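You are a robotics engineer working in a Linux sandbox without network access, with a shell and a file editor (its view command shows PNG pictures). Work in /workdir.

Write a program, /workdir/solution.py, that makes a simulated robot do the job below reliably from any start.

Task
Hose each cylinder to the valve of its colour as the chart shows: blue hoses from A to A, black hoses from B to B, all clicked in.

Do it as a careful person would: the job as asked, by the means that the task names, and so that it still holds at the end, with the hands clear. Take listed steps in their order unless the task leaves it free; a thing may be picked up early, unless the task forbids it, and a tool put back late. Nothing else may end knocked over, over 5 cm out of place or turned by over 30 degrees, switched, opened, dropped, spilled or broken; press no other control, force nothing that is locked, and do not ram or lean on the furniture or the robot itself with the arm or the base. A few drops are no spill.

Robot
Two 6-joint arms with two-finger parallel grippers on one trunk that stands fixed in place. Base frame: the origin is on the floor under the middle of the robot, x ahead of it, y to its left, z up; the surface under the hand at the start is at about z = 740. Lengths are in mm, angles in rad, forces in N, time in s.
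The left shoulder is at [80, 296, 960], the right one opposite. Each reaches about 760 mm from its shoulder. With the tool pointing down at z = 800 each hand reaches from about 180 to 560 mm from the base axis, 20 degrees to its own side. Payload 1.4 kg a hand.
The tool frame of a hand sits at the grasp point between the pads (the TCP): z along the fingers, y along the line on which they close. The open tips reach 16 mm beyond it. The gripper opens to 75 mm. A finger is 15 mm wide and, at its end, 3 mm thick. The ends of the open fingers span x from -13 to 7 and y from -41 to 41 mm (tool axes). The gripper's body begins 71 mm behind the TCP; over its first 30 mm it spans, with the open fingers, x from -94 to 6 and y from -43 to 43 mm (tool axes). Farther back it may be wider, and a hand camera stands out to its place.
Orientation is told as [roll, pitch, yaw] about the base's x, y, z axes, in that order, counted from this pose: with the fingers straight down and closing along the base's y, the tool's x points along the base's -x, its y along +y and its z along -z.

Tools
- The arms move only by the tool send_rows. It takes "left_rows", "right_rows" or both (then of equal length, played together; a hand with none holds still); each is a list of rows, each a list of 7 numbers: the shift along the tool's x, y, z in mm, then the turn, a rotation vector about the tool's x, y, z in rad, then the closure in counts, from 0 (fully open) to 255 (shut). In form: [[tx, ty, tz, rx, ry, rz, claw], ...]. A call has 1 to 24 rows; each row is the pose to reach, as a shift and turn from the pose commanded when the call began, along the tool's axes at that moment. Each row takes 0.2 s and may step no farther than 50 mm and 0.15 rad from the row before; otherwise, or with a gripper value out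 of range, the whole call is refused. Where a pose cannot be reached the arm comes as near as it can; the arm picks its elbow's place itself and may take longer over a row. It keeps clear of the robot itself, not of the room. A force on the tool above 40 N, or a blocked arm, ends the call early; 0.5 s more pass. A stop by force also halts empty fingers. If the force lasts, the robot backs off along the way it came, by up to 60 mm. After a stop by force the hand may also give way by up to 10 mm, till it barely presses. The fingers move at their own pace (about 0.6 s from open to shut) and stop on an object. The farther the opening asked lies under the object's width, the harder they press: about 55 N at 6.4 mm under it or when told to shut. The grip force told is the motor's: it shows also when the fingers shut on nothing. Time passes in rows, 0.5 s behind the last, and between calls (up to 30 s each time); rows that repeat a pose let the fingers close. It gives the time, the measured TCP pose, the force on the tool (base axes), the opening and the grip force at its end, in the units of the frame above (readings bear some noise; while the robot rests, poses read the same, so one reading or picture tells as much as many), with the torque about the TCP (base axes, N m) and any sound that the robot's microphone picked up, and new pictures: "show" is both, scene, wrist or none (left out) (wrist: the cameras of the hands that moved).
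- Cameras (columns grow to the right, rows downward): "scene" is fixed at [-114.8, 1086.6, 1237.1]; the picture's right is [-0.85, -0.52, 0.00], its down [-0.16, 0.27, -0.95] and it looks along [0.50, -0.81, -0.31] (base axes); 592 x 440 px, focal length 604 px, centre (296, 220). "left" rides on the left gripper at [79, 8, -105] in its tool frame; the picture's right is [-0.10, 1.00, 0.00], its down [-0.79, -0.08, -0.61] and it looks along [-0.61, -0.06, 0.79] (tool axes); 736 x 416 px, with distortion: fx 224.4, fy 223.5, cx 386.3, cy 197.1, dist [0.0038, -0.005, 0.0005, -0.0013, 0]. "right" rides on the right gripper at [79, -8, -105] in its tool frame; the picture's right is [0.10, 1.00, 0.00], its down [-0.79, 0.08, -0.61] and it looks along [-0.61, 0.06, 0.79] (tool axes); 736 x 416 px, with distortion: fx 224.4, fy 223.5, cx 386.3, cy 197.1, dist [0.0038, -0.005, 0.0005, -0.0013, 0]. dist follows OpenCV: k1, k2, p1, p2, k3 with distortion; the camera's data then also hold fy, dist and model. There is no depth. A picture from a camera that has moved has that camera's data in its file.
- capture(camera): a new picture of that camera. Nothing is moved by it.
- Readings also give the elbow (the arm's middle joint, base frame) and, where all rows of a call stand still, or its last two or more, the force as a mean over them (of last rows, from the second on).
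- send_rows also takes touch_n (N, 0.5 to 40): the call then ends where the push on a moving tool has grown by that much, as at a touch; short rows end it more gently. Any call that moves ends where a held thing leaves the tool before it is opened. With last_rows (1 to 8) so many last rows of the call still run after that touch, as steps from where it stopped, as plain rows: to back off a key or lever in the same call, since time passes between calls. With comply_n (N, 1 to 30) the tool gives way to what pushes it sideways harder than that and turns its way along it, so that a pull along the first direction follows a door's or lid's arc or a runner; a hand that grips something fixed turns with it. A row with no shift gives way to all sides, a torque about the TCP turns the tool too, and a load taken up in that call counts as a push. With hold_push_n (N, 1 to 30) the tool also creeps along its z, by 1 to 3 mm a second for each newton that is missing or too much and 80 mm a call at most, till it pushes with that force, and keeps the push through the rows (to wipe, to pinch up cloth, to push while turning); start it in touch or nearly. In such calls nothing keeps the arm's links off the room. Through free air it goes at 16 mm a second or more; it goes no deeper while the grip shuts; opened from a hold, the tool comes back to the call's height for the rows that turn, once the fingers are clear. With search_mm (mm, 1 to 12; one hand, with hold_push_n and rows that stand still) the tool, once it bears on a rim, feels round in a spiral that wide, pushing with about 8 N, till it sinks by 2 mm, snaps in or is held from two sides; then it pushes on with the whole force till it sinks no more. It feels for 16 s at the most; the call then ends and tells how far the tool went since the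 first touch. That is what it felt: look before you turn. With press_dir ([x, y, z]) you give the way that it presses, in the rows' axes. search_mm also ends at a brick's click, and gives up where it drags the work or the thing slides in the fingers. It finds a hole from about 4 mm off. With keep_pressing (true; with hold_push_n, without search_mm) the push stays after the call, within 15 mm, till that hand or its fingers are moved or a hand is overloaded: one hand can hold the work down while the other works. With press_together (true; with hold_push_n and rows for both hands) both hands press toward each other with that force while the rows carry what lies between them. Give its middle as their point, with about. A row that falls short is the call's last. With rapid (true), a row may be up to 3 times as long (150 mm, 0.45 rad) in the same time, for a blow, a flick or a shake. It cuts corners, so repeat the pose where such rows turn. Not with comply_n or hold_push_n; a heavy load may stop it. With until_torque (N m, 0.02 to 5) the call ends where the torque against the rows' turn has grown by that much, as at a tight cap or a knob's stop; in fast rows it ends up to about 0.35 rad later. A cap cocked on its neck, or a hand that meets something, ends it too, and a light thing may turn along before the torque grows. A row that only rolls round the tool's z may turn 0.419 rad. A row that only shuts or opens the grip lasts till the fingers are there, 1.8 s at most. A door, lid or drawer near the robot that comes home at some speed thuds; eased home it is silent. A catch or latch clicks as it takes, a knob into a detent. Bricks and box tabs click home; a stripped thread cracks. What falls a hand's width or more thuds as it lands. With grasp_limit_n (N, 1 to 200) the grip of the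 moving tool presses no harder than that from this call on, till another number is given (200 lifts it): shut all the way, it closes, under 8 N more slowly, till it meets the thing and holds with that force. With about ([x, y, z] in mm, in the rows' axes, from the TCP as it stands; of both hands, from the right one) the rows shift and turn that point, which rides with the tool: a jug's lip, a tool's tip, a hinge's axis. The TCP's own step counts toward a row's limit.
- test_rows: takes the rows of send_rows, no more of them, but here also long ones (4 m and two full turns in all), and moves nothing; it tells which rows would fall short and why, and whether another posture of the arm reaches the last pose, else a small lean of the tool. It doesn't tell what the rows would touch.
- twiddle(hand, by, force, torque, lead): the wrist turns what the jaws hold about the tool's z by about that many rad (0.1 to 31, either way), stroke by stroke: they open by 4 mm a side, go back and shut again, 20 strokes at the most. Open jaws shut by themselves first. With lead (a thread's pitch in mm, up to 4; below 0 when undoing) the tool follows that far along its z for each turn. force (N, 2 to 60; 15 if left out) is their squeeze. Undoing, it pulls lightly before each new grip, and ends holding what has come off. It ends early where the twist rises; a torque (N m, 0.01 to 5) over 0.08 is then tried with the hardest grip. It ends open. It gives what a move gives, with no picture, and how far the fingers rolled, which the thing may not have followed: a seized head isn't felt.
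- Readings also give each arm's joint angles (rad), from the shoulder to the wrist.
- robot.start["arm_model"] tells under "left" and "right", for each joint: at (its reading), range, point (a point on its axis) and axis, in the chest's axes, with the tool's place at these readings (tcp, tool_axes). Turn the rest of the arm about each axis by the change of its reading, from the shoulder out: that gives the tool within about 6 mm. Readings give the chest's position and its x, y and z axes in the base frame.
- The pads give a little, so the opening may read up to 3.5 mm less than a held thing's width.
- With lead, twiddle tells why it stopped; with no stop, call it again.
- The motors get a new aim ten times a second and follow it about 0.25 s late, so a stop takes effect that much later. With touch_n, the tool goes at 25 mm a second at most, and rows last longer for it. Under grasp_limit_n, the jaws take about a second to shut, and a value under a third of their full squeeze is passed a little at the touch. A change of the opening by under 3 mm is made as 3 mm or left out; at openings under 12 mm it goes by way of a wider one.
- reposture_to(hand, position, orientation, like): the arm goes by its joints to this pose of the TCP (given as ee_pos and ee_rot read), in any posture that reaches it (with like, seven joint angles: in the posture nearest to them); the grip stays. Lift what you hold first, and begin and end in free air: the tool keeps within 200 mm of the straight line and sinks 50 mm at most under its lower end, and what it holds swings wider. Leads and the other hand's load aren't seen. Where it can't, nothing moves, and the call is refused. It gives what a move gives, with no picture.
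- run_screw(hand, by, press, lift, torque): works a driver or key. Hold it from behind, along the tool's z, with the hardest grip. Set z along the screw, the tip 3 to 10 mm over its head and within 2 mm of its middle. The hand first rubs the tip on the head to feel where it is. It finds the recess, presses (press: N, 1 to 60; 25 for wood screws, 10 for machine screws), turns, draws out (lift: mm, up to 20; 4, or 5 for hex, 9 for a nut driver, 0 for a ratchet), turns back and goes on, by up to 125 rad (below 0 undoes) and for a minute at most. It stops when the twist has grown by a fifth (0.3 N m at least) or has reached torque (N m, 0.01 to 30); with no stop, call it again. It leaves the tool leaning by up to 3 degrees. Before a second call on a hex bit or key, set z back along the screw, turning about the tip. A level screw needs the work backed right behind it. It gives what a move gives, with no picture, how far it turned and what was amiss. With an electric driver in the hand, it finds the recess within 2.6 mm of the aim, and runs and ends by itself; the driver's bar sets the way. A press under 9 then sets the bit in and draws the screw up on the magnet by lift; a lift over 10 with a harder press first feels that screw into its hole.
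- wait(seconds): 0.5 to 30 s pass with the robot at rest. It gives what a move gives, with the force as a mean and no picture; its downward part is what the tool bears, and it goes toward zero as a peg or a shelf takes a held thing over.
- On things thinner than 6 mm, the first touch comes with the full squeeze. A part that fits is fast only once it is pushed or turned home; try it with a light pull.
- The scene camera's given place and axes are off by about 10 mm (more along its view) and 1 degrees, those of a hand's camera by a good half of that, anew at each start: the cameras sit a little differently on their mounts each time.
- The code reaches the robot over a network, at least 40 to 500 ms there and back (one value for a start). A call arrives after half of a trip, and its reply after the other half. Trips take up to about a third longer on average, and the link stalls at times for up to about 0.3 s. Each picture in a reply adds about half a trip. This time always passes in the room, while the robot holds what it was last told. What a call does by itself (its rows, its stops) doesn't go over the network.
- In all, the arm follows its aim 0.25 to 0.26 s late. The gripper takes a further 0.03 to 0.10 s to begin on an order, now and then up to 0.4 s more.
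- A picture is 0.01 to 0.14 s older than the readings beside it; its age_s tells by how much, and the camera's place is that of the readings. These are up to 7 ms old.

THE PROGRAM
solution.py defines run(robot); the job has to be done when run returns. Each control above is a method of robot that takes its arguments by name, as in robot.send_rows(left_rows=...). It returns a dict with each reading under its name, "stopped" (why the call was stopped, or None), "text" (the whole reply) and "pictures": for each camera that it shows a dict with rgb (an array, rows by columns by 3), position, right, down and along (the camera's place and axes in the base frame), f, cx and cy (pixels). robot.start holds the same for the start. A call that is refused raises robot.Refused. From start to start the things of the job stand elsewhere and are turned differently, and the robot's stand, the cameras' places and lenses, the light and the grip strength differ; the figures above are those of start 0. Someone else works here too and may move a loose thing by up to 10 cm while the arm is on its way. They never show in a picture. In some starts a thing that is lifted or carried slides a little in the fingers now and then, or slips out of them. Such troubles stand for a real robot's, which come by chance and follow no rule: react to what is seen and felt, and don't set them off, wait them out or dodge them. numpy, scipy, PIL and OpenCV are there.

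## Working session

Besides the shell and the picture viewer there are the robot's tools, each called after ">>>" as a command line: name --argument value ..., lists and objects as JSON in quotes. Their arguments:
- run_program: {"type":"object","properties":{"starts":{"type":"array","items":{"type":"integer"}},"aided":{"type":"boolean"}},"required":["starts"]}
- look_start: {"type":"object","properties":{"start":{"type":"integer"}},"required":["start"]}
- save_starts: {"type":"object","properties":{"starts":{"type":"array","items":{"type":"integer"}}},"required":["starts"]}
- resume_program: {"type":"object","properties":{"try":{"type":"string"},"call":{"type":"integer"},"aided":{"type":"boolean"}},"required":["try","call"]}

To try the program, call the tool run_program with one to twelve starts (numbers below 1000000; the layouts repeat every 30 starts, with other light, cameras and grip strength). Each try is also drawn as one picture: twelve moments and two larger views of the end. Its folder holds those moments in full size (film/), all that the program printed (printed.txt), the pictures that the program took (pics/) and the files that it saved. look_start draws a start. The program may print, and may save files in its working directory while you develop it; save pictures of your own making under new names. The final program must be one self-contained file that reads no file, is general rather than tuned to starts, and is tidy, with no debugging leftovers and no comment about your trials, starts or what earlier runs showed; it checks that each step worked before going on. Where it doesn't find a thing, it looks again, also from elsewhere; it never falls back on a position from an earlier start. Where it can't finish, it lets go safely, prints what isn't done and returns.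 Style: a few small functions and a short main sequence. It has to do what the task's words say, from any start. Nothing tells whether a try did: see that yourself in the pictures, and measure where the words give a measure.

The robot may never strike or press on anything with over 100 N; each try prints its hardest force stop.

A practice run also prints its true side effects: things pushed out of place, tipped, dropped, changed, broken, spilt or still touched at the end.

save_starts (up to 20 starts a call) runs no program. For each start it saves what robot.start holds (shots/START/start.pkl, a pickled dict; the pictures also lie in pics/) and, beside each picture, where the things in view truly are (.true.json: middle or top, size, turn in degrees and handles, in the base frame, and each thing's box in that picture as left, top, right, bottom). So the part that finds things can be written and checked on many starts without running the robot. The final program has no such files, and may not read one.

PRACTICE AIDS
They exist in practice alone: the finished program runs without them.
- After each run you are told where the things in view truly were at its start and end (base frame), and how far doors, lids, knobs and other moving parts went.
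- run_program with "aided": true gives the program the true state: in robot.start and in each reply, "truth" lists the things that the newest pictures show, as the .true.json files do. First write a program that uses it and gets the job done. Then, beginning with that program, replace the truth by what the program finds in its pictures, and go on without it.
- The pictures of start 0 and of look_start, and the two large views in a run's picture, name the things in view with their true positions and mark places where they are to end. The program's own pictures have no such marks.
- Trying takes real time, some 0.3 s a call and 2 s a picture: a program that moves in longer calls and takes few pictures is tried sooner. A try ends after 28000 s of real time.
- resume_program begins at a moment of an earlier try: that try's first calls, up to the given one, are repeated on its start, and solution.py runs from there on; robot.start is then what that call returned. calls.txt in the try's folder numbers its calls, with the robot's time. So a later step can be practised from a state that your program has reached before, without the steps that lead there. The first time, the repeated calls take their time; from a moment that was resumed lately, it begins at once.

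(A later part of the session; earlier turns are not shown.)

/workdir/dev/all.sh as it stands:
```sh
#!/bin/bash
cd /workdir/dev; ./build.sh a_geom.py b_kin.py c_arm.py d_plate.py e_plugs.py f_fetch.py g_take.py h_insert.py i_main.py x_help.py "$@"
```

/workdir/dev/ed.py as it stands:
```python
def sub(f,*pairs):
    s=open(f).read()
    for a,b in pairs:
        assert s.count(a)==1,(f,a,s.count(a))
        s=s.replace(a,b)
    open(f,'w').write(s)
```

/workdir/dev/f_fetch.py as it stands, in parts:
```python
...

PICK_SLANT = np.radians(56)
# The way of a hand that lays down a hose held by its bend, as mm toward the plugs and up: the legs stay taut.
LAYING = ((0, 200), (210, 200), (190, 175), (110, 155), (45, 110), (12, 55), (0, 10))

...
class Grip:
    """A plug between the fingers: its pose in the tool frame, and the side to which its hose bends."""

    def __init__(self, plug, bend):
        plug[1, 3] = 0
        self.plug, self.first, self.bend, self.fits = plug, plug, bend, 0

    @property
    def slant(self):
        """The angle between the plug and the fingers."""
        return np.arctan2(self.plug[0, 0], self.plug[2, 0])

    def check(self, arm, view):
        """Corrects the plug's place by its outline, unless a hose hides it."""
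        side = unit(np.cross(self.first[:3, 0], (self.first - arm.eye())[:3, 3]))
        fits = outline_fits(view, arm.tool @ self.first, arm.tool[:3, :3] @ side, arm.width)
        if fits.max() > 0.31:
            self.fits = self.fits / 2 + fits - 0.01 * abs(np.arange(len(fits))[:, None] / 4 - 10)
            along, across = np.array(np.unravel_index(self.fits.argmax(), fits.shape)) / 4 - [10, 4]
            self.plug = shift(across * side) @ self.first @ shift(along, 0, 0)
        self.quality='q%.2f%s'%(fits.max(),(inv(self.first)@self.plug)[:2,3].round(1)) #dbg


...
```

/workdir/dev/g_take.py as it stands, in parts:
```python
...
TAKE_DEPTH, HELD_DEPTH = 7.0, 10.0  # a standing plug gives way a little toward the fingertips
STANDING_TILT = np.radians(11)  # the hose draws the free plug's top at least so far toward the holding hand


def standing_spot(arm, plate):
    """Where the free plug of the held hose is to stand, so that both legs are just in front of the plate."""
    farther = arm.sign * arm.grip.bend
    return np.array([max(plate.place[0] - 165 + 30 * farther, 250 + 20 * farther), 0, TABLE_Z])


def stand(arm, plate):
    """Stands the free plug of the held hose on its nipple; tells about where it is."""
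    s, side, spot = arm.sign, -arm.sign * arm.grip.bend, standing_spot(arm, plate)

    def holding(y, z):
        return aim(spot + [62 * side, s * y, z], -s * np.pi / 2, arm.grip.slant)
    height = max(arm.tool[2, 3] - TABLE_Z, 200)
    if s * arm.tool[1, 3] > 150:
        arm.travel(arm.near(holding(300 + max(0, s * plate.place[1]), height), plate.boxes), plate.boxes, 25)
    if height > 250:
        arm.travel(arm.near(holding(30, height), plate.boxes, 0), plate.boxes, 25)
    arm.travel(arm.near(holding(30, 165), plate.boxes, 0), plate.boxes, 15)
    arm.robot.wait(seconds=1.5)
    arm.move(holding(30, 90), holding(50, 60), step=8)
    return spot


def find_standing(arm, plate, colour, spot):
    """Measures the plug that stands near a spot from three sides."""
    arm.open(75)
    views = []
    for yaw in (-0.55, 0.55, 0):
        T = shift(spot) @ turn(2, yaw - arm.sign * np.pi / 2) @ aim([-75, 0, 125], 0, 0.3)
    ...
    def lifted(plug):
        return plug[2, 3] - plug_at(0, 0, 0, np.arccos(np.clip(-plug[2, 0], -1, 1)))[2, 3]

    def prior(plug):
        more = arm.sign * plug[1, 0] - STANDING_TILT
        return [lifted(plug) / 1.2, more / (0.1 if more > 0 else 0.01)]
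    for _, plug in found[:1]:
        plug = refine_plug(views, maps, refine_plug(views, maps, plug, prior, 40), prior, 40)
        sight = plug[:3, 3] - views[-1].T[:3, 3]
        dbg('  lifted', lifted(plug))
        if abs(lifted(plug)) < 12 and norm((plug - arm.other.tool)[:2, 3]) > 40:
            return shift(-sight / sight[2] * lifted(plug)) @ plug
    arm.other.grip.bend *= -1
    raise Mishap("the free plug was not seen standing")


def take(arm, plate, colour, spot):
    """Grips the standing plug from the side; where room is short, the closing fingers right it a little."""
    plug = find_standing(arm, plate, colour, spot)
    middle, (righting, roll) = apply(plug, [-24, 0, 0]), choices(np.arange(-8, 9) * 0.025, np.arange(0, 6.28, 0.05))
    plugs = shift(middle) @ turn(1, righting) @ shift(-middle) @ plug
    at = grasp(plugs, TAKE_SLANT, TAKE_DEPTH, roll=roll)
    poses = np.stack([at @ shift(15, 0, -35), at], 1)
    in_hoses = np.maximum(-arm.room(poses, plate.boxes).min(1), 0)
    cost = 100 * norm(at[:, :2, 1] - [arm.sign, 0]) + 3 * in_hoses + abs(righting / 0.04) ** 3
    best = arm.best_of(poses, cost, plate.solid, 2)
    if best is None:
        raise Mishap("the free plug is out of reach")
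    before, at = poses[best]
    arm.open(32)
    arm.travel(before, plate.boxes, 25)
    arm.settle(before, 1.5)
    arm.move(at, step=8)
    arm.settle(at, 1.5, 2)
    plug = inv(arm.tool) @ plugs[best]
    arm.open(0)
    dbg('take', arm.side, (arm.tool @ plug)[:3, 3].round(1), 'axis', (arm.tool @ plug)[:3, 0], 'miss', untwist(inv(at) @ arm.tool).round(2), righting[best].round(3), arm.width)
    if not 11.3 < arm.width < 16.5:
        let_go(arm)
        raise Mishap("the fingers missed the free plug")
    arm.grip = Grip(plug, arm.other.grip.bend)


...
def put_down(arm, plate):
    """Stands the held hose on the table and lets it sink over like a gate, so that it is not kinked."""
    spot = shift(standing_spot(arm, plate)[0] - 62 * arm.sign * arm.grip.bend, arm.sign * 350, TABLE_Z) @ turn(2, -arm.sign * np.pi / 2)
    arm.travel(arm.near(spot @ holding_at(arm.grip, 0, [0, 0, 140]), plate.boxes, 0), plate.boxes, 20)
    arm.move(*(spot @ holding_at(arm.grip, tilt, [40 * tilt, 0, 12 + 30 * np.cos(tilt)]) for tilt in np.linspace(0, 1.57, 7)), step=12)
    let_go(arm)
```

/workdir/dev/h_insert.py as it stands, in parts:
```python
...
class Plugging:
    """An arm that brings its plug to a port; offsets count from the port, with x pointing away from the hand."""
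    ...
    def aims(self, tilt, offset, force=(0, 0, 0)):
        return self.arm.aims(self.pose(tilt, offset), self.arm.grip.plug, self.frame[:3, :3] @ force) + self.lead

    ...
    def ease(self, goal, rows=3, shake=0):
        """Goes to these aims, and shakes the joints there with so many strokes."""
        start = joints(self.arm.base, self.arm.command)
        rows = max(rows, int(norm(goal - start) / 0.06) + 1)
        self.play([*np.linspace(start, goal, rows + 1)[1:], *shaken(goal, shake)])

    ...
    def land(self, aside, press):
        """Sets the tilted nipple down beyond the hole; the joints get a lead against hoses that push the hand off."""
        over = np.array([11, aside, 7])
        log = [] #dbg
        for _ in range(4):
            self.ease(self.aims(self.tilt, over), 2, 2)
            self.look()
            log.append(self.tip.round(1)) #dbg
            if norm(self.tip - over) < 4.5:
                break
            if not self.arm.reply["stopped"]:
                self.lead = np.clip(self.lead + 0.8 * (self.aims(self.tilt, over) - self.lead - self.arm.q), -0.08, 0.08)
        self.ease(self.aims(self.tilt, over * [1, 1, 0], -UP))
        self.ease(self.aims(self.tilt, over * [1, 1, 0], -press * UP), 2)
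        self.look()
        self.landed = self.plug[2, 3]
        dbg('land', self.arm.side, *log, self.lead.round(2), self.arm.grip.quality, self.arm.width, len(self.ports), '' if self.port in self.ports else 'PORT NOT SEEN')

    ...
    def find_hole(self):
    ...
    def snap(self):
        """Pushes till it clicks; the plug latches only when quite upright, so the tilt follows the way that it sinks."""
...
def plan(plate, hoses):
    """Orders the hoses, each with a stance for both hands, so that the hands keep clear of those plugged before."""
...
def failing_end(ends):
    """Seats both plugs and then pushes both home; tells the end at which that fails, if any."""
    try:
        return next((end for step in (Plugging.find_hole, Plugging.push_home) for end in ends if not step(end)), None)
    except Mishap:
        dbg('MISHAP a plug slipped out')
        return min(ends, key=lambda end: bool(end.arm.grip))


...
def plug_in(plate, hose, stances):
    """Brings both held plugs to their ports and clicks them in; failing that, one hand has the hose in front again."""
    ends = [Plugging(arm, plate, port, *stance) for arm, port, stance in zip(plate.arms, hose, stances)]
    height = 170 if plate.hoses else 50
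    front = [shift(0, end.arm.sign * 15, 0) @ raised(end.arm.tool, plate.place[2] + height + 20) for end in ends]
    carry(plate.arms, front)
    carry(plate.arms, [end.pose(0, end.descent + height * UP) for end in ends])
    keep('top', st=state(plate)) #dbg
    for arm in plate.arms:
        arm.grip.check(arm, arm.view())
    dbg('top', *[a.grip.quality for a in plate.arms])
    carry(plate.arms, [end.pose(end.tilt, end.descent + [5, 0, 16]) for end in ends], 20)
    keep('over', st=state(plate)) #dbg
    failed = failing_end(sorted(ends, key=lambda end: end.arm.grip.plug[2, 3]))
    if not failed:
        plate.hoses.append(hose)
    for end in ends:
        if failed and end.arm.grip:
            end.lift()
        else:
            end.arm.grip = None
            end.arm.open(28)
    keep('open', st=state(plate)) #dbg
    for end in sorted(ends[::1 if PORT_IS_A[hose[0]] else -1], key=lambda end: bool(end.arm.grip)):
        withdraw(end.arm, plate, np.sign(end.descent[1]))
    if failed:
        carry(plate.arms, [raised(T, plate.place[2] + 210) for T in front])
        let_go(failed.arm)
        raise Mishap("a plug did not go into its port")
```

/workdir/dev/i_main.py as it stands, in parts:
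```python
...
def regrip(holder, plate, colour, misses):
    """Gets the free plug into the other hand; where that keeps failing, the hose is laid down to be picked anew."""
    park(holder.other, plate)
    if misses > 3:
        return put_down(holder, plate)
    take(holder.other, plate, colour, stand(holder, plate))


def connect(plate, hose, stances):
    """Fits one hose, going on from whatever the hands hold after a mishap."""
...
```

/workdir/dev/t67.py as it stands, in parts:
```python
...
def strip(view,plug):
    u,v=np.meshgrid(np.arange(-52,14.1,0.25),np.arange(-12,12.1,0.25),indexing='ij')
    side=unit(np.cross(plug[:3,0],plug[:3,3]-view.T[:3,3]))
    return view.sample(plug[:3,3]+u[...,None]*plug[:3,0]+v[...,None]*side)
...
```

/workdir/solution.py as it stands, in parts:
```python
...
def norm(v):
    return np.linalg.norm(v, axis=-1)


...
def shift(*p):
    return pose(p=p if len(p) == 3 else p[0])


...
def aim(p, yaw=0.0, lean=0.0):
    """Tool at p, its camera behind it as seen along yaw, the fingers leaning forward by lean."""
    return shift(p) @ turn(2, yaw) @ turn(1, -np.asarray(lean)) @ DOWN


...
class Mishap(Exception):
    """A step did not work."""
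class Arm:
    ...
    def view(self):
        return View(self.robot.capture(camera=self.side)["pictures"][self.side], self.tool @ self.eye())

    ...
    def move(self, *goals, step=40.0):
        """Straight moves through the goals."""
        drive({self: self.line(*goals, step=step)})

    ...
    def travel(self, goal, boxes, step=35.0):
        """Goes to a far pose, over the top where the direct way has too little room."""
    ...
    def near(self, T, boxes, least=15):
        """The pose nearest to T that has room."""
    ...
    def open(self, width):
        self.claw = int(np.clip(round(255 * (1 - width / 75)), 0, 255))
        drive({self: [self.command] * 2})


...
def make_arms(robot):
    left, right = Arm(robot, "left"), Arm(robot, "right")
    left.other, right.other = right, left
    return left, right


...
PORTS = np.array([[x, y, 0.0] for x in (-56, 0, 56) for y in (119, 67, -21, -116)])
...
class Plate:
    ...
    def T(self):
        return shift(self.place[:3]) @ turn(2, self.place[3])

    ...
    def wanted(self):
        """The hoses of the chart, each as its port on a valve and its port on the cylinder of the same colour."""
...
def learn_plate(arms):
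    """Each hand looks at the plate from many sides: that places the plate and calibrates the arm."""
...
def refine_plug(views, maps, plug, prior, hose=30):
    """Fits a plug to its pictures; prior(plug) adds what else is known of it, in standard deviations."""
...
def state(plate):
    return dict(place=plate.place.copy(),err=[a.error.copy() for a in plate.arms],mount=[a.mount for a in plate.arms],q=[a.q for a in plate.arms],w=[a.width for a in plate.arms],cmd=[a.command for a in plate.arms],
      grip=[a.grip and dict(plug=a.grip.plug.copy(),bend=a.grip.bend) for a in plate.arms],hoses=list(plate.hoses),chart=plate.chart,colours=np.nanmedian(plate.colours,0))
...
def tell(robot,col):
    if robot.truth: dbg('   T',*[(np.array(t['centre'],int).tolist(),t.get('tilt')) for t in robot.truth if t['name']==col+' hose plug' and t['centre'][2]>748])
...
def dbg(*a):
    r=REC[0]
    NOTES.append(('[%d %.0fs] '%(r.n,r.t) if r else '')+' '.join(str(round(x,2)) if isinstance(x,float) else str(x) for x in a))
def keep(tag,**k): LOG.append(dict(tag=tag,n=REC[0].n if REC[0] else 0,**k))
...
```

```bash
cd /workdir/dev; cat ed.py; python3 - <<'EOF'
from ed import sub
sub('f_fetch.py',
('''    """A plug between the fingers: its pose in the tool frame, and the side to which its hose bends."""

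    def __init__(self, plug, bend):
        plug[1, 3] = 0
        self.plug, self.first, self.bend, self.fits = plug, plug, bend, 0
''','''    """A plug between the fingers: its pose in the tool frame, and the side to which its hose bends."""

    def __init__(self, plug, bend, give=0.0):
        plug[1, 3] = 0
        self.plug, self.first, self.bend, self.fits = plug, plug, bend, 0
        self.give = give  # how far it may have given way toward the fingertips
        self.gap, self.fresh = LEG_GAP, not give  # of its hose's legs; whether the hose is still as it lay
'''),
('''PICK_SLANT = np.radians(56)
''','''PICK_SLANT = np.radians(56)
LEG_GAP = 62.0  # between the plugs of a hose at rest
'''))
sub('g_take.py',
('''STANDING_TILT = np.radians(11)  # the hose draws the free plug's top at least so far toward the holding hand
''',''),
('''    """Stands the free plug of the held hose on its nipple; tells about where it is."""
    s, side, spot = arm.sign, -arm.sign * arm.grip.bend, standing_spot(arm, plate)

    def holding(y, z):
        return aim(spot + [62 * side, s * y, z], -s * np.pi / 2, arm.grip.slant)
''','''    """Stands the free plug of the held hose on its nipple; tells about where it is, and its least tilt toward this hand.

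    A hose that has been handled may have lost its shape: it is drawn back farther, till the nipple trails behind."""
    s, side, spot = arm.sign, -arm.sign * arm.grip.bend, standing_spot(arm, plate)
    way, tilt = (((30, 90), (50, 60)), 11) if arm.grip.fresh else (((45, 90), (60, 60), (84, 60)), 13.5)

    def holding(y, z):
        return aim(spot + [arm.grip.gap * side, s * y, z], -s * np.pi / 2, arm.grip.slant)
'''),
('''    arm.travel(arm.near(holding(30, 165), plate.boxes, 0), plate.boxes, 15)
    arm.robot.wait(seconds=1.5)
    arm.move(holding(30, 90), holding(50, 60), step=8)
    return spot


def find_standing(arm, plate, colour, spot):
    """Measures the plug that stands near a spot from three sides."""
    arm.open(75)
    views = []
''','''    arm.travel(arm.near(holding(way[0][0], 165), plate.boxes, 0), plate.boxes, 15)
    arm.robot.wait(seconds=1.5)
    arm.move(*(holding(y, z) for y, z in way), step=8)
    return spot, np.radians(tilt)


def find_standing(arm, plate, colour, spot, tilt):
    """Measures the plug that stands near a spot from three sides; the other hand learns from it how its hose hangs."""
    grip, views = arm.other.grip, []
    fresh, grip.fresh = grip.fresh, False
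    arm.open(75)
'''),
('''        more = arm.sign * plug[1, 0] - STANDING_TILT
        return [lifted(plug) / 1.2, more / (0.1 if more > 0 else 0.01)]
    for _, plug in found[:1]:
        plug = refine_plug(views, maps, refine_plug(views, maps, plug, prior, 40), prior, 40)
        sight = plug[:3, 3] - views[-1].T[:3, 3]
        dbg('  lifted', lifted(plug))
        if abs(lifted(plug)) < 12 and norm((plug - arm.other.tool)[:2, 3]) > 40:
            return shift(-sight / sight[2] * lifted(plug)) @ plug
    arm.other.grip.bend *= -1
    raise Mishap("the free plug was not seen standing")


def take(arm, plate, colour, spot):
''','''        more = arm.sign * plug[1, 0] - tilt
        return [lifted(plug) / 1.2, more / (0.1 if more > 0 else 0.01)]
    if not found:
        grip.bend, grip.gap = -grip.bend, LEG_GAP
        raise Mishap("the free plug was not seen standing")
    plug = refine_plug(views, maps, refine_plug(views, maps, found[0][1], prior, 40), prior, 40)
    sight, apart = plug[:3, 3] - views[-1].T[:3, 3], (arm.other.tool - plug)[:2, 3]
    grip.gap = np.clip(arm.sign * grip.bend * apart[0], 0, 75)
    dbg('  lifted', lifted(plug), apart.round(), 'gap', grip.gap)
    if abs(lifted(plug)) > 12 or norm(apart) < 40 or fresh and arm.sign * plug[1, 3] > 12:
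        raise Mishap("the free plug does not stand well")
    return shift(-sight / sight[2] * lifted(plug)) @ plug


def take(arm, plate, colour, spot, tilt):
'''),
('''    plug = find_standing(arm, plate, colour, spot)
''','''    plug = find_standing(arm, plate, colour, spot, tilt)
'''),
('''    arm.grip = Grip(plug, arm.other.grip.bend)
''','''    arm.grip = Grip(plug, arm.other.grip.bend, HELD_DEPTH - TAKE_DEPTH)
'''),
('''standing_spot(arm, plate)[0] - 62 * arm.sign''','''standing_spot(arm, plate)[0] - LEG_GAP * arm.sign'''))
sub('i_main.py',('colour, stand(holder, plate))','colour, *stand(holder, plate))'))
sub('h_insert.py',
('over = np.array([11, aside, 7])','over = np.array([11 - self.arm.grip.give, aside, 7])'),
('''    """Seats both plugs and then pushes both home; tells the end at which that fails, if any."""
    try:
        return next((end for step in (Plugging.find_hole, Plugging.push_home) for end in ends if not step(end)), None)
''','''    """Clicks the plugs in one after the other; tells the end at which that fails, if any.

    The second waits nearer to the first where the hose would else be strained enough to turn that in the fingers."""
    strain = 1.2 * (norm(PORTS[ends[0].port] - PORTS[ends[1].port]) - 195)
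    try:
        if strain > 0:
            ends[1].ease(ends[1].aims(ends[1].tilt, ends[1].descent + [5, 0, 16] + strain * np.array([1.5, 0, 0.8])))
        return next((end for end in ends if not (end.find_hole() and end.push_home())), None)
'''),
('failing_end(sorted(ends, key=lambda end: end.arm.grip.plug[2, 3]))','failing_end(sorted(ends, key=lambda end: -end.arm.grip.give))'),
('strain = 1.2 * (norm(PORTS[ends[0].port] - PORTS[ends[1].port]) - 195)','strain = norm(PORTS[ends[0].port] - PORTS[ends[1].port]) - 195'),
('np.array([1.5, 0, 0.8])','np.array([1.8, 0, 1])'))
EOF
cat > e_exp.py <<'EOF'


_push_home = Plugging.push_home
FORCED = [2]
def push_home(self):
    if FORCED[0] > 0:
        FORCED[0] -= 1
        ok = self.snap()
        dbg('FORCED', self.arm.side, ok)
        return False
    return _push_home(self)
Plugging.push_home = push_home
_find = find_standing
def find_standing(arm, plate, colour, spot, tilt):
    plug = _find(arm, plate, colour, spot, tilt)
    arm.other.view(); tell(arm.robot, colour)
    return plug


def run(robot):
    plate = learn_plate(make_arms(robot))
    steps = plan(plate, plate.wanted())
    keep('cal', st=state(plate)); dbg('plate', plate.place, plate.rms, len(plate.sightings))
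    for hose, stances in steps:
        if hose == (1, 11):
            plate.hoses.append((0, 10))
            connect(plate, hose, stances)
            dbg('DONE', hose, hose in plate.hoses)
TLIMIT=480
EOF
./all.sh e_exp.py; python3 lint.py ../solution.py | head; grep -n "grip.bend\|\.gap\|fresh" g_take.py | cut -c1-150
```

```text
def sub(f,*pairs):
    s=open(f).read()
    for a,b in pairs:
        assert s.count(a)==1,(f,a,s.count(a))
        s=s.replace(a,b)
    open(f,'w').write(s)
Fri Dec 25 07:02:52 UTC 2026
undefined set()
unused {'__getattr__', 'wrap', '_', 'things', '__init__'}
attrs unused set()
long 910 149
long 985 311
long 1102 176
long 1117 141
long 1208 168
long 1233 148
long 1269 160
11:    farther = arm.sign * arm.grip.bend
19:    s, side, spot = arm.sign, -arm.sign * arm.grip.bend, standing_spot(arm, plate)
20:    way, tilt = (((30, 90), (50, 60)), 11) if arm.grip.fresh else (((45, 90), (60, 60), (84, 60)), 13.5)
23:        return aim(spot + [arm.grip.gap * side, s * y, z], -s * np.pi / 2, arm.grip.slant)
38:    fresh, grip.fresh = grip.fresh, False
57:        grip.bend, grip.gap = -grip.bend, LEG_GAP
61:    grip.gap = np.clip(arm.sign * grip.bend * apart[0], 0, 75)
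62:    dbg('  lifted', lifted(plug), apart.round(), 'gap', grip.gap)
63:    if abs(lifted(plug)) > 12 or norm(apart) < 40 or fresh and arm.sign * plug[1, 3] > 12:
92:    arm.grip = Grip(plug, arm.other.grip.bend, HELD_DEPTH - TAKE_DEPTH)
103:    spot = shift(standing_spot(arm, plate)[0] - LEG_GAP * arm.sign * arm.grip.bend, arm.sign * 350, TABLE_Z) @ turn(2, -arm.sign * np.pi / 2)
```

>>> run_program --starts '[183,188,202,204,152,158,160,164,166,170,307,123]' --aided true

```text
start 183: the program ran to its end; ended at 532 s after 366 calls; force stops 0; side effects: none; picture: runs/062_start183/film.png
truly, at the start (base frame, mm): blue air hose middle [322.0, 179.0, 744.0]; blue hose plug middle [257.0, 100.0, 746.0], turned -24.0 degrees; blue hose plug middle [314.0, 75.0, 746.0], turned -24.0 degrees; blue air hose middle [473.0, 321.0, 744.0]; blue hose plug middle [408.0, 245.0, 746.0], turned -27.0 degrees; blue hose plug middle [463.0, 216.0, 746.0], turned -27.0 degrees; blue air hose middle [563.0, 377.0, 744.0]; blue hose plug middle [504.0, 292.0, 746.0], turned -17.0 degrees; blue hose plug middle [563.0, 273.0, 746.0], turned -17.0 degrees; black air hose middle [308.0, -332.0, 744.0]; black hose plug middle [267.0, -238.0, 746.0], turned 6.0 degrees; black hose plug middle [328.0, -231.0, 746.0], turned 6.0 degrees; black air hose middle [461.0, -418.0, 744.0]; black hose plug middle [423.0, -322.0, 746.0], turned 4.0 degrees; black hose plug middle [485.0, -317.0, 746.0], turned 4.0 degrees; black air hose middle [614.0, -383.0, 744.0]
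truly, at the end (base frame, mm): blue air hose middle [322.0, 179.0, 744.0]; blue hose plug middle [257.0, 100.0, 746.0], turned -24.0 degrees; blue hose plug middle [314.0, 75.0, 746.0], turned -24.0 degrees; blue air hose middle [473.0, 321.0, 744.0]; blue hose plug middle [408.0, 245.0, 746.0], turned -27.0 degrees; blue hose plug middle [463.0, 216.0, 746.0], turned -27.0 degrees; blue air hose middle [563.0, 377.0, 744.0]; blue hose plug middle [504.0, 292.0, 746.0], turned -17.0 degrees; blue hose plug middle [563.0, 273.0, 746.0], turned -17.0 degrees; black air hose middle [448.0, -49.0, 871.0]; black hose plug middle [506.0, -139.0, 788.0], turned 166.0 degrees; black hose plug middle [394.0, 43.0, 787.0], turned -136.0 degrees; black air hose middle [461.0, -418.0, 744.0]; black hose plug middle [423.0, -322.0, 746.0], turned 4.0 degrees; black hose plug middle [485.0, -317.0, 746.0], turned 4.0 degrees; black air hose middle [614.0, -383.0, 744.0]

start 188: the program ran to its end; ended at 485 s after 308 calls; force stops 0; side effects: air black hose0 a is still touched; air black hose0 b is still touched; air black hose0 is still touched; picture: runs/062_start188/film.png
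truly, at the start (base frame, mm): blue air hose middle [349.0, 483.0, 744.0]; blue hose plug middle [334.0, 381.0, 746.0], turned 9.0 degrees; blue hose plug middle [395.0, 391.0, 746.0], turned 9.0 degrees; blue air hose middle [365.0, 388.0, 747.0]; blue hose plug middle [336.0, 289.0, 746.0], turned 6.0 degrees; blue hose plug middle [398.0, 295.0, 746.0], turned 5.0 degrees; blue air hose middle [623.0, 399.0, 744.0]; blue hose plug middle [561.0, 317.0, 746.0], turned -19.0 degrees; blue hose plug middle [620.0, 296.0, 746.0], turned -19.0 degrees; black air hose middle [244.0, -184.0, 744.0]; black hose plug middle [229.0, -81.0, 746.0], turned -10.0 degrees; black hose plug middle [291.0, -92.0, 746.0], turned -9.0 degrees; black air hose middle [404.0, -313.0, 744.0]; black hose plug middle [361.0, -219.0, 746.0], turned 7.0 degrees; black hose plug middle [423.0, -211.0, 746.0], turned 7.0 degrees; black air hose middle [497.0, -273.0, 744.0]
truly, at the end (base frame, mm): blue air hose middle [623.0, 399.0, 744.0]; black air hose middle [254.0, -48.0, 869.0]; black hose plug middle [305.0, -68.0, 790.0], turned 177.0 degrees; black hose plug middle [235.0, -18.0, 758.0], turned 168.0 degrees; black air hose middle [404.0, -313.0, 744.0]; black hose plug middle [361.0, -219.0, 746.0], turned 7.0 degrees; black hose plug middle [423.0, -211.0, 746.0], turned 7.0 degrees; black air hose middle [497.0, -273.0, 744.0]; black hose plug middle [492.0, -170.0, 746.0], turned -15.0 degrees; black hose plug middle [552.0, -186.0, 746.0], turned -15.0 degrees; hose chart middle [701.0, -27.0, 873.0], turned -84.0 degrees
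TimeoutError

start 202: the program ran to its end; ended at 466 s after 361 calls; force stops 0; side effects: none; picture: runs/062_start202/film.png
truly, at the start (base frame, mm): blue air hose middle [271.0, 387.0, 744.0]; blue hose plug middle [291.0, 286.0, 746.0], turned 29.0 degrees; blue hose plug middle [345.0, 315.0, 746.0], turned 29.0 degrees; blue air hose middle [444.0, 395.0, 744.0]; blue hose plug middle [393.0, 305.0, 746.0], turned -12.0 degrees; blue hose plug middle [454.0, 292.0, 746.0], turned -12.0 degrees; blue air hose middle [607.0, 438.0, 744.0]; blue hose plug middle [546.0, 355.0, 746.0], turned -19.0 degrees; blue hose plug middle [605.0, 335.0, 746.0], turned -19.0 degrees; black air hose middle [288.0, -302.0, 744.0]; black hose plug middle [256.0, -204.0, 746.0], turned 0.0 degrees; black hose plug middle [318.0, -204.0, 746.0], turned 0.0 degrees; black air hose middle [448.0, -251.0, 746.0]; black hose plug middle [428.0, -150.0, 746.0], turned -6.0 degrees; black hose plug middle [489.0, -155.0, 746.0], turned -7.0 degrees; black air hose middle [485.0, -311.0, 744.0]
truly, at the end (base frame, mm): blue air hose middle [271.0, 387.0, 744.0]; blue hose plug middle [291.0, 286.0, 746.0], turned 29.0 degrees; blue hose plug middle [345.0, 315.0, 746.0], turned 29.0 degrees; blue air hose middle [444.0, 395.0, 744.0]; blue hose plug middle [393.0, 305.0, 746.0], turned -12.0 degrees; blue hose plug middle [454.0, 292.0, 746.0], turned -12.0 degrees; blue air hose middle [607.0, 438.0, 744.0]; blue hose plug middle [546.0, 355.0, 746.0], turned -19.0 degrees; blue hose plug middle [605.0, 335.0, 746.0], turned -19.0 degrees; black air hose middle [451.0, 51.0, 872.0]; black hose plug middle [506.0, -39.0, 788.0], turned 165.0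 degrees; black hose plug middle [395.0, 142.0, 788.0], turned -154.0 degrees; black air hose middle [448.0, -251.0, 746.0]; black hose plug middle [428.0, -150.0, 746.0], turned -6.0 degrees; black hose plug middle [489.0, -155.0, 746.0], turned -7.0 degrees; black air hose middle [485.0, -311.0, 744.0]

start 204: the program ran to its end; ended at 450 s after 334 calls; force stops 0; side effects: none; picture: runs/062_start204/film.png
truly, at the start (base frame, mm): blue air hose middle [225.0, 390.0, 744.0]; blue hose plug middle [180.0, 298.0, 746.0], turned -9.0 degrees; blue hose plug middle [241.0, 288.0, 746.0], turned -9.0 degrees; blue air hose middle [448.0, 398.0, 744.0]; blue hose plug middle [372.0, 328.0, 746.0], turned -30.0 degrees; blue hose plug middle [426.0, 297.0, 746.0], turned -30.0 degrees; blue air hose middle [552.0, 393.0, 744.0]; blue hose plug middle [476.0, 323.0, 746.0], turned -30.0 degrees; blue hose plug middle [530.0, 293.0, 746.0], turned -30.0 degrees; black air hose middle [231.0, -225.0, 744.0]; black hose plug middle [212.0, -123.0, 746.0], turned -7.0 degrees; black hose plug middle [273.0, -131.0, 746.0], turned -7.0 degrees; black air hose middle [355.0, -309.0, 744.0]; black hose plug middle [305.0, -219.0, 746.0], turned 11.0 degrees; black hose plug middle [366.0, -206.0, 746.0], turned 11.0 degrees; black air hose middle [470.0, -332.0, 744.0]
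truly, at the end (base frame, mm): blue air hose middle [225.0, 390.0, 744.0]; blue hose plug middle [180.0, 298.0, 746.0], turned -9.0 degrees; blue hose plug middle [241.0, 288.0, 746.0], turned -9.0 degrees; blue air hose middle [448.0, 398.0, 744.0]; blue hose plug middle [372.0, 328.0, 746.0], turned -30.0 degrees; blue hose plug middle [426.0, 297.0, 746.0], turned -30.0 degrees; blue air hose middle [552.0, 393.0, 744.0]; blue hose plug middle [476.0, 323.0, 746.0], turned -30.0 degrees; blue hose plug middle [530.0, 293.0, 746.0], turned -30.0 degrees; black air hose middle [396.0, 53.0, 869.0]; black hose plug middle [344.0, 142.0, 788.0], turned -146.0 degrees; black hose plug middle [456.0, -39.0, 788.0], turned 169.0 degrees; black air hose middle [355.0, -309.0, 744.0]; black hose plug middle [305.0, -219.0, 746.0], turned 11.0 degrees; black hose plug middle [366.0, -206.0, 746.0], turned 11.0 degrees; black air hose middle [470.0, -332.0, 744.0]

start 152: the program ran to its end; ended at 559 s after 335 calls; force stops 0; side effects: air black hose1 a is still touched; picture: runs/062_start152/film.png
truly, at the start (base frame, mm): blue air hose middle [237.0, 303.0, 744.0]; blue hose plug middle [238.0, 199.0, 746.0], turned 18.0 degrees; blue hose plug middle [297.0, 218.0, 746.0], turned 18.0 degrees; blue air hose middle [401.0, 349.0, 744.0]; blue hose plug middle [366.0, 252.0, 746.0], turned -3.0 degrees; blue hose plug middle [428.0, 249.0, 746.0], turned -3.0 degrees; blue air hose middle [547.0, 326.0, 744.0]; blue hose plug middle [520.0, 227.0, 746.0], turned 2.0 degrees; blue hose plug middle [582.0, 229.0, 746.0], turned 2.0 degrees; black air hose middle [238.0, -300.0, 744.0]; black hose plug middle [237.0, -196.0, 746.0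], turned -17.0 degrees; black hose plug middle [296.0, -214.0, 747.0], turned -17.0 degrees; black air hose middle [345.0, -395.0, 744.0]; black hose plug middle [293.0, -306.0, 746.0], turned 13.0 degrees; black hose plug middle [354.0, -292.0, 746.0], turned 13.0 degrees; black air hose middle [473.0, -432.0, 744.0]
truly, at the end (base frame, mm): blue air hose middle [237.0, 303.0, 744.0]; blue hose plug middle [238.0, 199.0, 746.0], turned 18.0 degrees; blue hose plug middle [297.0, 218.0, 746.0], turned 18.0 degrees; blue air hose middle [401.0, 349.0, 744.0]; blue hose plug middle [366.0, 252.0, 746.0], turned -3.0 degrees; blue hose plug middle [428.0, 249.0, 746.0], turned -3.0 degrees; blue air hose middle [547.0, 326.0, 744.0]; blue hose plug middle [520.0, 227.0, 746.0], turned 2.0 degrees; blue hose plug middle [582.0, 229.0, 746.0], turned 2.0 degrees; black air hose middle [238.0, -300.0, 744.0]; black hose plug middle [237.0, -196.0, 746.0], turned -17.0 degrees; black hose plug middle [296.0, -214.0, 747.0], turned -17.0 degrees; black air hose middle [222.0, -59.0, 994.0]; black hose plug middle [293.0, -94.0, 981.0], turned 176.0 degrees; black hose plug middle [229.0, -71.0, 856.0], turned 162.0 degrees; black air hose middle [473.0, -432.0, 744.0]
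TimeoutError

start 158: the program ran to its end; ended at 498 s after 302 calls; force stops 0; side effects: air black hose0 a is still touched; air black hose0 b is still touched; picture: runs/062_start158/film.png
truly, at the start (base frame, mm): blue air hose middle [349.0, 483.0, 744.0]; blue hose plug middle [334.0, 381.0, 746.0], turned 9.0 degrees; blue hose plug middle [395.0, 391.0, 746.0], turned 9.0 degrees; blue air hose middle [365.0, 388.0, 747.0]; blue hose plug middle [336.0, 289.0, 746.0], turned 6.0 degrees; blue hose plug middle [398.0, 295.0, 746.0], turned 5.0 degrees; blue air hose middle [623.0, 399.0, 744.0]; blue hose plug middle [561.0, 317.0, 746.0], turned -19.0 degrees; blue hose plug middle [620.0, 296.0, 746.0], turned -19.0 degrees; black air hose middle [244.0, -184.0, 744.0]; black hose plug middle [229.0, -81.0, 746.0], turned -10.0 degrees; black hose plug middle [291.0, -92.0, 746.0], turned -9.0 degrees; black air hose middle [404.0, -313.0, 744.0]; black hose plug middle [361.0, -219.0, 746.0], turned 7.0 degrees; black hose plug middle [423.0, -211.0, 746.0], turned 7.0 degrees; black air hose middle [497.0, -273.0, 744.0]
truly, at the end (base frame, mm): blue hose plug middle [395.0, 391.0, 746.0], turned 9.0 degrees; blue air hose middle [365.0, 388.0, 747.0]; blue hose plug middle [398.0, 295.0, 746.0], turned 5.0 degrees; black air hose middle [255.0, -49.0, 868.0]; black hose plug middle [309.0, -67.0, 790.0], turned 179.0 degrees; black hose plug middle [240.0, -21.0, 758.0], turned 167.0 degrees; black air hose middle [405.0, -313.0, 744.0]; black hose plug middle [361.0, -219.0, 746.0], turned 8.0 degrees; black hose plug middle [423.0, -211.0, 746.0], turned 7.0 degrees; black air hose middle [497.0, -273.0,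 744.0]; black hose plug middle [492.0, -170.0, 746.0], turned -15.0 degrees; black hose plug middle [552.0, -186.0, 746.0], turned -15.0 degrees; hose chart middle [701.0, -27.0, 873.0], turned -84.0 degrees
TimeoutError

start 160: the program ran to its end; ended at 531 s after 355 calls; force stops 0; side effects: none; picture: runs/062_start160/film.png
truly, at the start (base frame, mm): blue air hose middle [322.0, 320.0, 744.0]; blue hose plug middle [266.0, 234.0, 746.0], turned -15.0 degrees; blue hose plug middle [325.0, 217.0, 746.0], turned -15.0 degrees; blue air hose middle [419.0, 368.0, 744.0]; blue hose plug middle [365.0, 281.0, 746.0], turned -14.0 degrees; blue hose plug middle [425.0, 265.0, 746.0], turned -14.0 degrees; blue air hose middle [586.0, 302.0, 744.0]; blue hose plug middle [510.0, 232.0, 746.0], turned -30.0 degrees; blue hose plug middle [563.0, 201.0, 746.0], turned -30.0 degrees; black air hose middle [226.0, -376.0, 744.0]; black hose plug middle [247.0, -275.0, 746.0], turned -29.0 degrees; black hose plug middle [301.0, -306.0, 746.0], turned -29.0 degrees; black air hose middle [358.0, -360.0, 744.0]; black hose plug middle [377.0, -258.0, 746.0], turned -28.0 degrees; black hose plug middle [431.0, -287.0, 746.0], turned -28.0 degrees; black air hose middle [479.0, -379.0, 744.0]
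truly, at the end (base frame, mm): blue air hose middle [322.0, 320.0, 744.0]; blue hose plug middle [266.0, 234.0, 746.0], turned -15.0 degrees; blue hose plug middle [325.0, 217.0, 746.0], turned -15.0 degrees; blue air hose middle [419.0, 368.0, 744.0]; blue hose plug middle [365.0, 281.0, 746.0], turned -14.0 degrees; blue hose plug middle [425.0, 265.0, 746.0], turned -14.0 degrees; blue air hose middle [586.0, 302.0, 744.0]; blue hose plug middle [510.0, 232.0, 746.0], turned -30.0 degrees; blue hose plug middle [563.0, 201.0, 746.0], turned -30.0 degrees; black air hose middle [226.0, -376.0, 744.0]; black hose plug middle [247.0, -275.0, 746.0], turned -29.0 degrees; black hose plug middle [301.0, -306.0, 746.0], turned -29.0 degrees; black air hose middle [399.0, -50.0, 872.0]; black hose plug middle [456.0, -140.0, 787.0], turned 170.0 degrees; black hose plug middle [345.0, 42.0, 788.0], turned -155.0 degrees; black air hose middle [479.0, -379.0, 744.0]

start 164: the program ran to its end; ended at 497 s after 385 calls; force stops 0; side effects: air black hose2 b is still touched; air black hose2 a does not stay where it was left; picture: runs/062_start164/film.png
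truly, at the start (base frame, mm): blue air hose middle [239.0, 360.0, 746.0]; blue hose plug middle [206.0, 273.0, 748.0], turned 148.0 degrees; blue hose plug middle [231.0, 264.0, 747.0], turned -174.0 degrees; blue air hose middle [332.0, 320.0, 744.0]; blue hose plug middle [348.0, 218.0, 746.0], turned 27.0 degrees; blue hose plug middle [404.0, 246.0, 746.0], turned 26.0 degrees; blue air hose middle [472.0, 364.0, 744.0]; blue hose plug middle [448.0, 264.0, 746.0], turned 4.0 degrees; blue hose plug middle [510.0, 268.0, 746.0], turned 4.0 degrees; black air hose middle [256.0, -409.0, 746.0]; black hose plug middle [232.0, -310.0, 747.0], turned -4.0 degrees; black hose plug middle [290.0, -312.0, 747.0], turned -3.0 degrees; black air hose middle [279.0, -331.0, 744.0]; black hose plug middle [282.0, -227.0, 746.0], turned -19.0 degrees; black hose plug middle [341.0, -248.0, 746.0], turned -19.0 degrees; black air hose middle [483.0, -336.0, 744.0]
truly, at the end (base frame, mm): blue air hose middle [239.0, 360.0, 746.0]; blue hose plug middle [206.0, 273.0, 748.0], turned 148.0 degrees; blue hose plug middle [231.0, 264.0, 747.0], turned -174.0 degrees; blue air hose middle [332.0, 320.0, 744.0]; blue hose plug middle [348.0, 218.0, 746.0], turned 27.0 degrees; blue hose plug middle [404.0, 246.0, 746.0], turned 26.0 degrees; blue air hose middle [472.0, 364.0, 744.0]; blue hose plug middle [448.0, 264.0, 746.0], turned 4.0 degrees; blue hose plug middle [510.0, 268.0, 746.0], turned 4.0 degrees; black air hose middle [256.0, -409.0, 746.0]; black hose plug middle [232.0, -310.0, 747.0], turned -4.0 degrees; black hose plug middle [290.0, -312.0, 747.0], turned -3.0 degrees; black air hose middle [279.0, -331.0, 744.0]; black hose plug middle [282.0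, -227.0, 746.0], turned -19.0 degrees; black hose plug middle [341.0, -248.0, 746.0], turned -19.0 degrees; black air hose middle [269.0, -19.0, 994.0]
TimeoutError

start 166: the program ran to its end; ended at 493 s after 306 calls; force stops 0; side effects: air black hose0 a is still touched; air black hose0 is still touched; picture: runs/062_start166/film.png
truly, at the start (base frame, mm): blue air hose middle [292.0, 435.0, 744.0]; blue hose plug middle [248.0, 342.0, 746.0], turned -8.0 degrees; blue hose plug middle [309.0, 333.0, 746.0], turned -8.0 degrees; blue air hose middle [376.0, 422.0, 744.0]; blue hose plug middle [349.0, 323.0, 746.0], turned 2.0 degrees; blue hose plug middle [411.0, 325.0, 746.0], turned 2.0 degrees; blue air hose middle [488.0, 452.0, 744.0]; blue hose plug middle [447.0, 357.0, 746.0], turned -6.0 degrees; blue hose plug middle [509.0, 351.0, 746.0], turned -6.0 degrees; black air hose middle [267.0, -255.0, 745.0]; black hose plug middle [200.0, -177.0, 747.0], turned 25.0 degrees; black hose plug middle [243.0, -160.0, 746.0], turned 32.0 degrees; black air hose middle [298.0, -241.0, 747.0]; black hose plug middle [322.0, -148.0, 747.0], turned -30.0 degrees; black hose plug middle [349.0, -153.0, 747.0], turned -16.0 degrees; black air hose middle [545.0, -276.0, 744.0]
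truly, at the end (base frame, mm): blue air hose middle [292.0, 435.0, 744.0]; blue hose plug middle [248.0, 342.0, 746.0], turned -8.0 degrees; blue hose plug middle [309.0, 333.0, 746.0], turned -8.0 degrees; blue air hose middle [376.0, 422.0, 744.0]; blue hose plug middle [349.0, 323.0, 746.0], turned 2.0 degrees; blue hose plug middle [411.0, 325.0, 746.0], turned 2.0 degrees; blue air hose middle [488.0, 452.0, 744.0]; blue hose plug middle [447.0, 357.0, 746.0], turned -6.0 degrees; blue hose plug middle [509.0, 351.0, 746.0], turned -6.0 degrees; black air hose middle [265.0, -31.0, 1006.0]; black hose plug middle [210.0, -84.0, 980.0], turned -1.0 degrees; black hose plug middle [269.0, -38.0, 871.0], turned 27.0 degrees; black air hose middle [368.0, -401.0, 745.0]; black hose plug middle [381.0, -307.0, 747.0], turned -173.0 degrees; black hose plug middle [364.0, -302.0, 747.0], turned 169.0 degrees; black air hose middle [545.0, -276.0, 744.0]
TimeoutError

start 170: the program ran to its end; ended at 536 s after 363 calls; force stops 0; side effects: none; picture: runs/062_start170/film.png
truly, at the start (base frame, mm): blue air hose middle [303.0, 255.0, 744.0]; blue hose plug middle [237.0, 176.0, 746.0], turned -22.0 degrees; blue hose plug middle [294.0, 153.0, 747.0], turned -22.0 degrees; blue air hose middle [404.0, 314.0, 744.0]; blue hose plug middle [360.0, 220.0, 746.0], turned -8.0 degrees; blue hose plug middle [421.0, 212.0, 746.0], turned -8.0 degrees; blue air hose middle [496.0, 337.0, 744.0]; blue hose plug middle [499.0, 233.0, 746.0], turned 19.0 degrees; blue hose plug middle [558.0, 254.0, 746.0], turned 19.0 degrees; black air hose middle [240.0, -313.0, 744.0]; black hose plug middle [231.0, -210.0, 746.0], turned -12.0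 degrees; black hose plug middle [292.0, -223.0, 746.0], turned -12.0 degrees; black air hose middle [371.0, -400.0, 744.0]; black hose plug middle [308.0, -317.0, 746.0], turned 20.0 degrees; black hose plug middle [367.0, -297.0, 746.0], turned 20.0 degrees; black air hose middle [496.0, -339.0, 744.0]
truly, at the end (base frame, mm): blue air hose middle [303.0, 255.0, 744.0]; blue hose plug middle [237.0, 176.0, 746.0], turned -22.0 degrees; blue hose plug middle [294.0, 153.0, 747.0], turned -22.0 degrees; blue air hose middle [404.0, 314.0, 744.0]; blue hose plug middle [360.0, 220.0, 746.0], turned -8.0 degrees; blue hose plug middle [421.0, 212.0, 746.0], turned -8.0 degrees; blue air hose middle [496.0, 337.0, 744.0]; blue hose plug middle [499.0, 233.0, 746.0], turned 19.0 degrees; blue hose plug middle [558.0, 254.0, 746.0], turned 19.0 degrees; black air hose middle [240.0, -313.0, 744.0]; black hose plug middle [231.0, -210.0, 746.0], turned -12.0 degrees; black hose plug middle [292.0, -223.0, 746.0], turned -12.0 degrees; black air hose middle [371.0, -400.0, 744.0]; black hose plug middle [308.0, -317.0, 746.0], turned 20.0 degrees; black hose plug middle [367.0, -297.0, 746.0], turned 20.0 degrees; black air hose middle [392.0, -47.0, 869.0]

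start 307: the program ran to its end; ended at 562 s after 373 calls; force stops 0; side effects: air black hose0 b is still touched; picture: runs/062_start307/film.png
truly, at the start (base frame, mm): blue air hose middle [241.0, 350.0, 744.0]; blue hose plug middle [239.0, 247.0, 746.0], turned 17.0 degrees; blue hose plug middle [299.0, 265.0, 746.0], turned 17.0 degrees; blue air hose middle [419.0, 368.0, 744.0]; blue hose plug middle [375.0, 275.0, 746.0], turned -7.0 degrees; blue hose plug middle [437.0, 267.0, 746.0], turned -7.0 degrees; blue air hose middle [546.0, 250.0, 744.0]; blue hose plug middle [554.0, 148.0, 746.0], turned 22.0 degrees; blue hose plug middle [612.0, 171.0, 746.0], turned 22.0 degrees; black air hose middle [229.0, -262.0, 744.0]; black hose plug middle [203.0, -162.0, 746.0], turned -3.0 degrees; black hose plug middle [265.0, -165.0, 746.0], turned -3.0 degrees; black air hose middle [434.0, -414.0, 746.0]; black hose plug middle [378.0, -325.0, 747.0], turned 18.0 degrees; black hose plug middle [422.0, -319.0, 747.0], turned 26.0 degrees; black air hose middle [457.0, -353.0, 750.0]
truly, at the end (base frame, mm): blue air hose middle [241.0, 350.0, 744.0]; blue hose plug middle [239.0, 247.0, 746.0], turned 17.0 degrees; blue hose plug middle [299.0, 265.0, 746.0], turned 17.0 degrees; blue air hose middle [419.0, 368.0, 744.0]; blue hose plug middle [375.0, 275.0, 746.0], turned -7.0 degrees; blue hose plug middle [437.0, 267.0, 746.0], turned -7.0 degrees; blue air hose middle [546.0, 250.0, 744.0]; blue hose plug middle [554.0, 148.0, 746.0], turned 22.0 degrees; blue hose plug middle [612.0, 171.0, 746.0], turned 22.0 degrees; black air hose middle [281.0, -46.0, 1004.0]; black hose plug middle [280.0, -78.0, 873.0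], turned -156.0 degrees; black hose plug middle [239.0, -91.0, 980.0], turned 178.0 degrees; black air hose middle [434.0, -414.0, 746.0]; black hose plug middle [378.0, -325.0, 747.0], turned 18.0 degrees; black hose plug middle [422.0, -319.0, 747.0], turned 26.0 degrees; black air hose middle [457.0, -353.0, 750.0]
TimeoutError

start 123: the program ran to its end; ended at 550 s after 360 calls; force stops 0; side effects: none; picture: runs/062_start123/film.png
truly, at the start (base frame, mm): blue air hose middle [322.0, 179.0, 744.0]; blue hose plug middle [257.0, 100.0, 746.0], turned -24.0 degrees; blue hose plug middle [314.0, 75.0, 746.0], turned -24.0 degrees; blue air hose middle [473.0, 321.0, 744.0]; blue hose plug middle [408.0, 245.0, 746.0], turned -27.0 degrees; blue hose plug middle [463.0, 216.0, 746.0], turned -27.0 degrees; blue air hose middle [562.0, 377.0, 744.0]; blue hose plug middle [504.0, 292.0, 746.0], turned -17.0 degrees; blue hose plug middle [563.0, 274.0, 746.0], turned -17.0 degrees; black air hose middle [308.0, -332.0, 744.0]; black hose plug middle [267.0, -238.0, 746.0], turned 6.0 degrees; black hose plug middle [329.0, -231.0, 746.0], turned 6.0 degrees; black air hose middle [462.0, -417.0, 744.0]; black hose plug middle [424.0, -321.0, 746.0], turned 4.0 degrees; black hose plug middle [485.0, -317.0, 746.0], turned 4.0 degrees; black air hose middle [614.0, -383.0, 744.0]
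truly, at the end (base frame, mm): blue air hose middle [322.0, 179.0, 744.0]; blue hose plug middle [257.0, 100.0, 746.0], turned -24.0 degrees; blue hose plug middle [314.0, 75.0, 746.0], turned -24.0 degrees; blue air hose middle [473.0, 321.0, 744.0]; blue hose plug middle [408.0, 245.0, 746.0], turned -27.0 degrees; blue hose plug middle [463.0, 216.0, 746.0], turned -27.0 degrees; blue air hose middle [562.0, 377.0, 744.0]; blue hose plug middle [504.0, 292.0, 746.0], turned -17.0 degrees; blue hose plug middle [563.0, 274.0, 746.0], turned -17.0 degrees; black air hose middle [449.0, -48.0, 872.0]; black hose plug middle [506.0, -139.0, 788.0], turned 160.0 degrees; black hose plug middle [394.0, 43.0, 788.0], turned -155.0 degrees; black air hose middle [462.0, -417.0, 744.0]; black hose plug middle [424.0, -321.0, 746.0], turned 4.0 degrees; black hose plug middle [485.0, -317.0, 746.0], turned 4.0 degrees; black air hose middle [614.0, -383.0, 744.0]
```

```bash
cd /workdir/dev; cat > t126.py <<'EOF'
import sys,glob,re
def nums(s): return [float(x) for x in re.findall(r'-?\d+\.?\d*',s)]
for d in sorted(glob.glob('/workdir/runs/%s_start*'%sys.argv[1])):
    o=[]
    for l in open(d+'/notes.txt'):
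        V=[nums(x) for x in re.findall(r'\[([^]]*)\]',l)[1:]]
        if 'lifted' in l: o.append('\n    apart%s'%V[0])
        if '] take ' in l: o.append('TAKE y%.0f t%.0f/%.0f w%s'%(V[0][1],V[1][0]*57,V[1][1]*57,l.split()[-1]))
        if '   T ' in l:
            t=[m for m in re.findall(r'\(\[(\d+), (-?\d+), (\d+)\], (\d+)\)',l) if int(m[2])<770]
            if t and not o[-1].startswith('true'): o.append('true%s,%s@%s'%(t[0][0],t[0][1],t[0][3]))
        if '] drag ' in l: o.append('%s z%.1f R%s'%(l.split()[3][0],V[0][2],l.split()[-1]))
        if '] pulse ' in l: o.append('*' if 'True' in l else '.')
        if 'MISHAP' in l and 'did not go' not in l: o.append('!'+l.split('MISHAP')[1].strip()[-22:])
        if 'DONE' in l: o.append(l.split()[-1]+l.split()[1])
    print(d[-3:],*o)
EOF
python3 t126.py 062
```

```text
Traceback (most recent call last):
  File "/workdir/dev/t126.py", line 11, in <module>
    if t and not o[-1].startswith('true'): o.append('true%s,%s@%s'%(t[0][0],t[0][1],t[0][3]))
                 ~^^^^
IndexError: list index out of range
```

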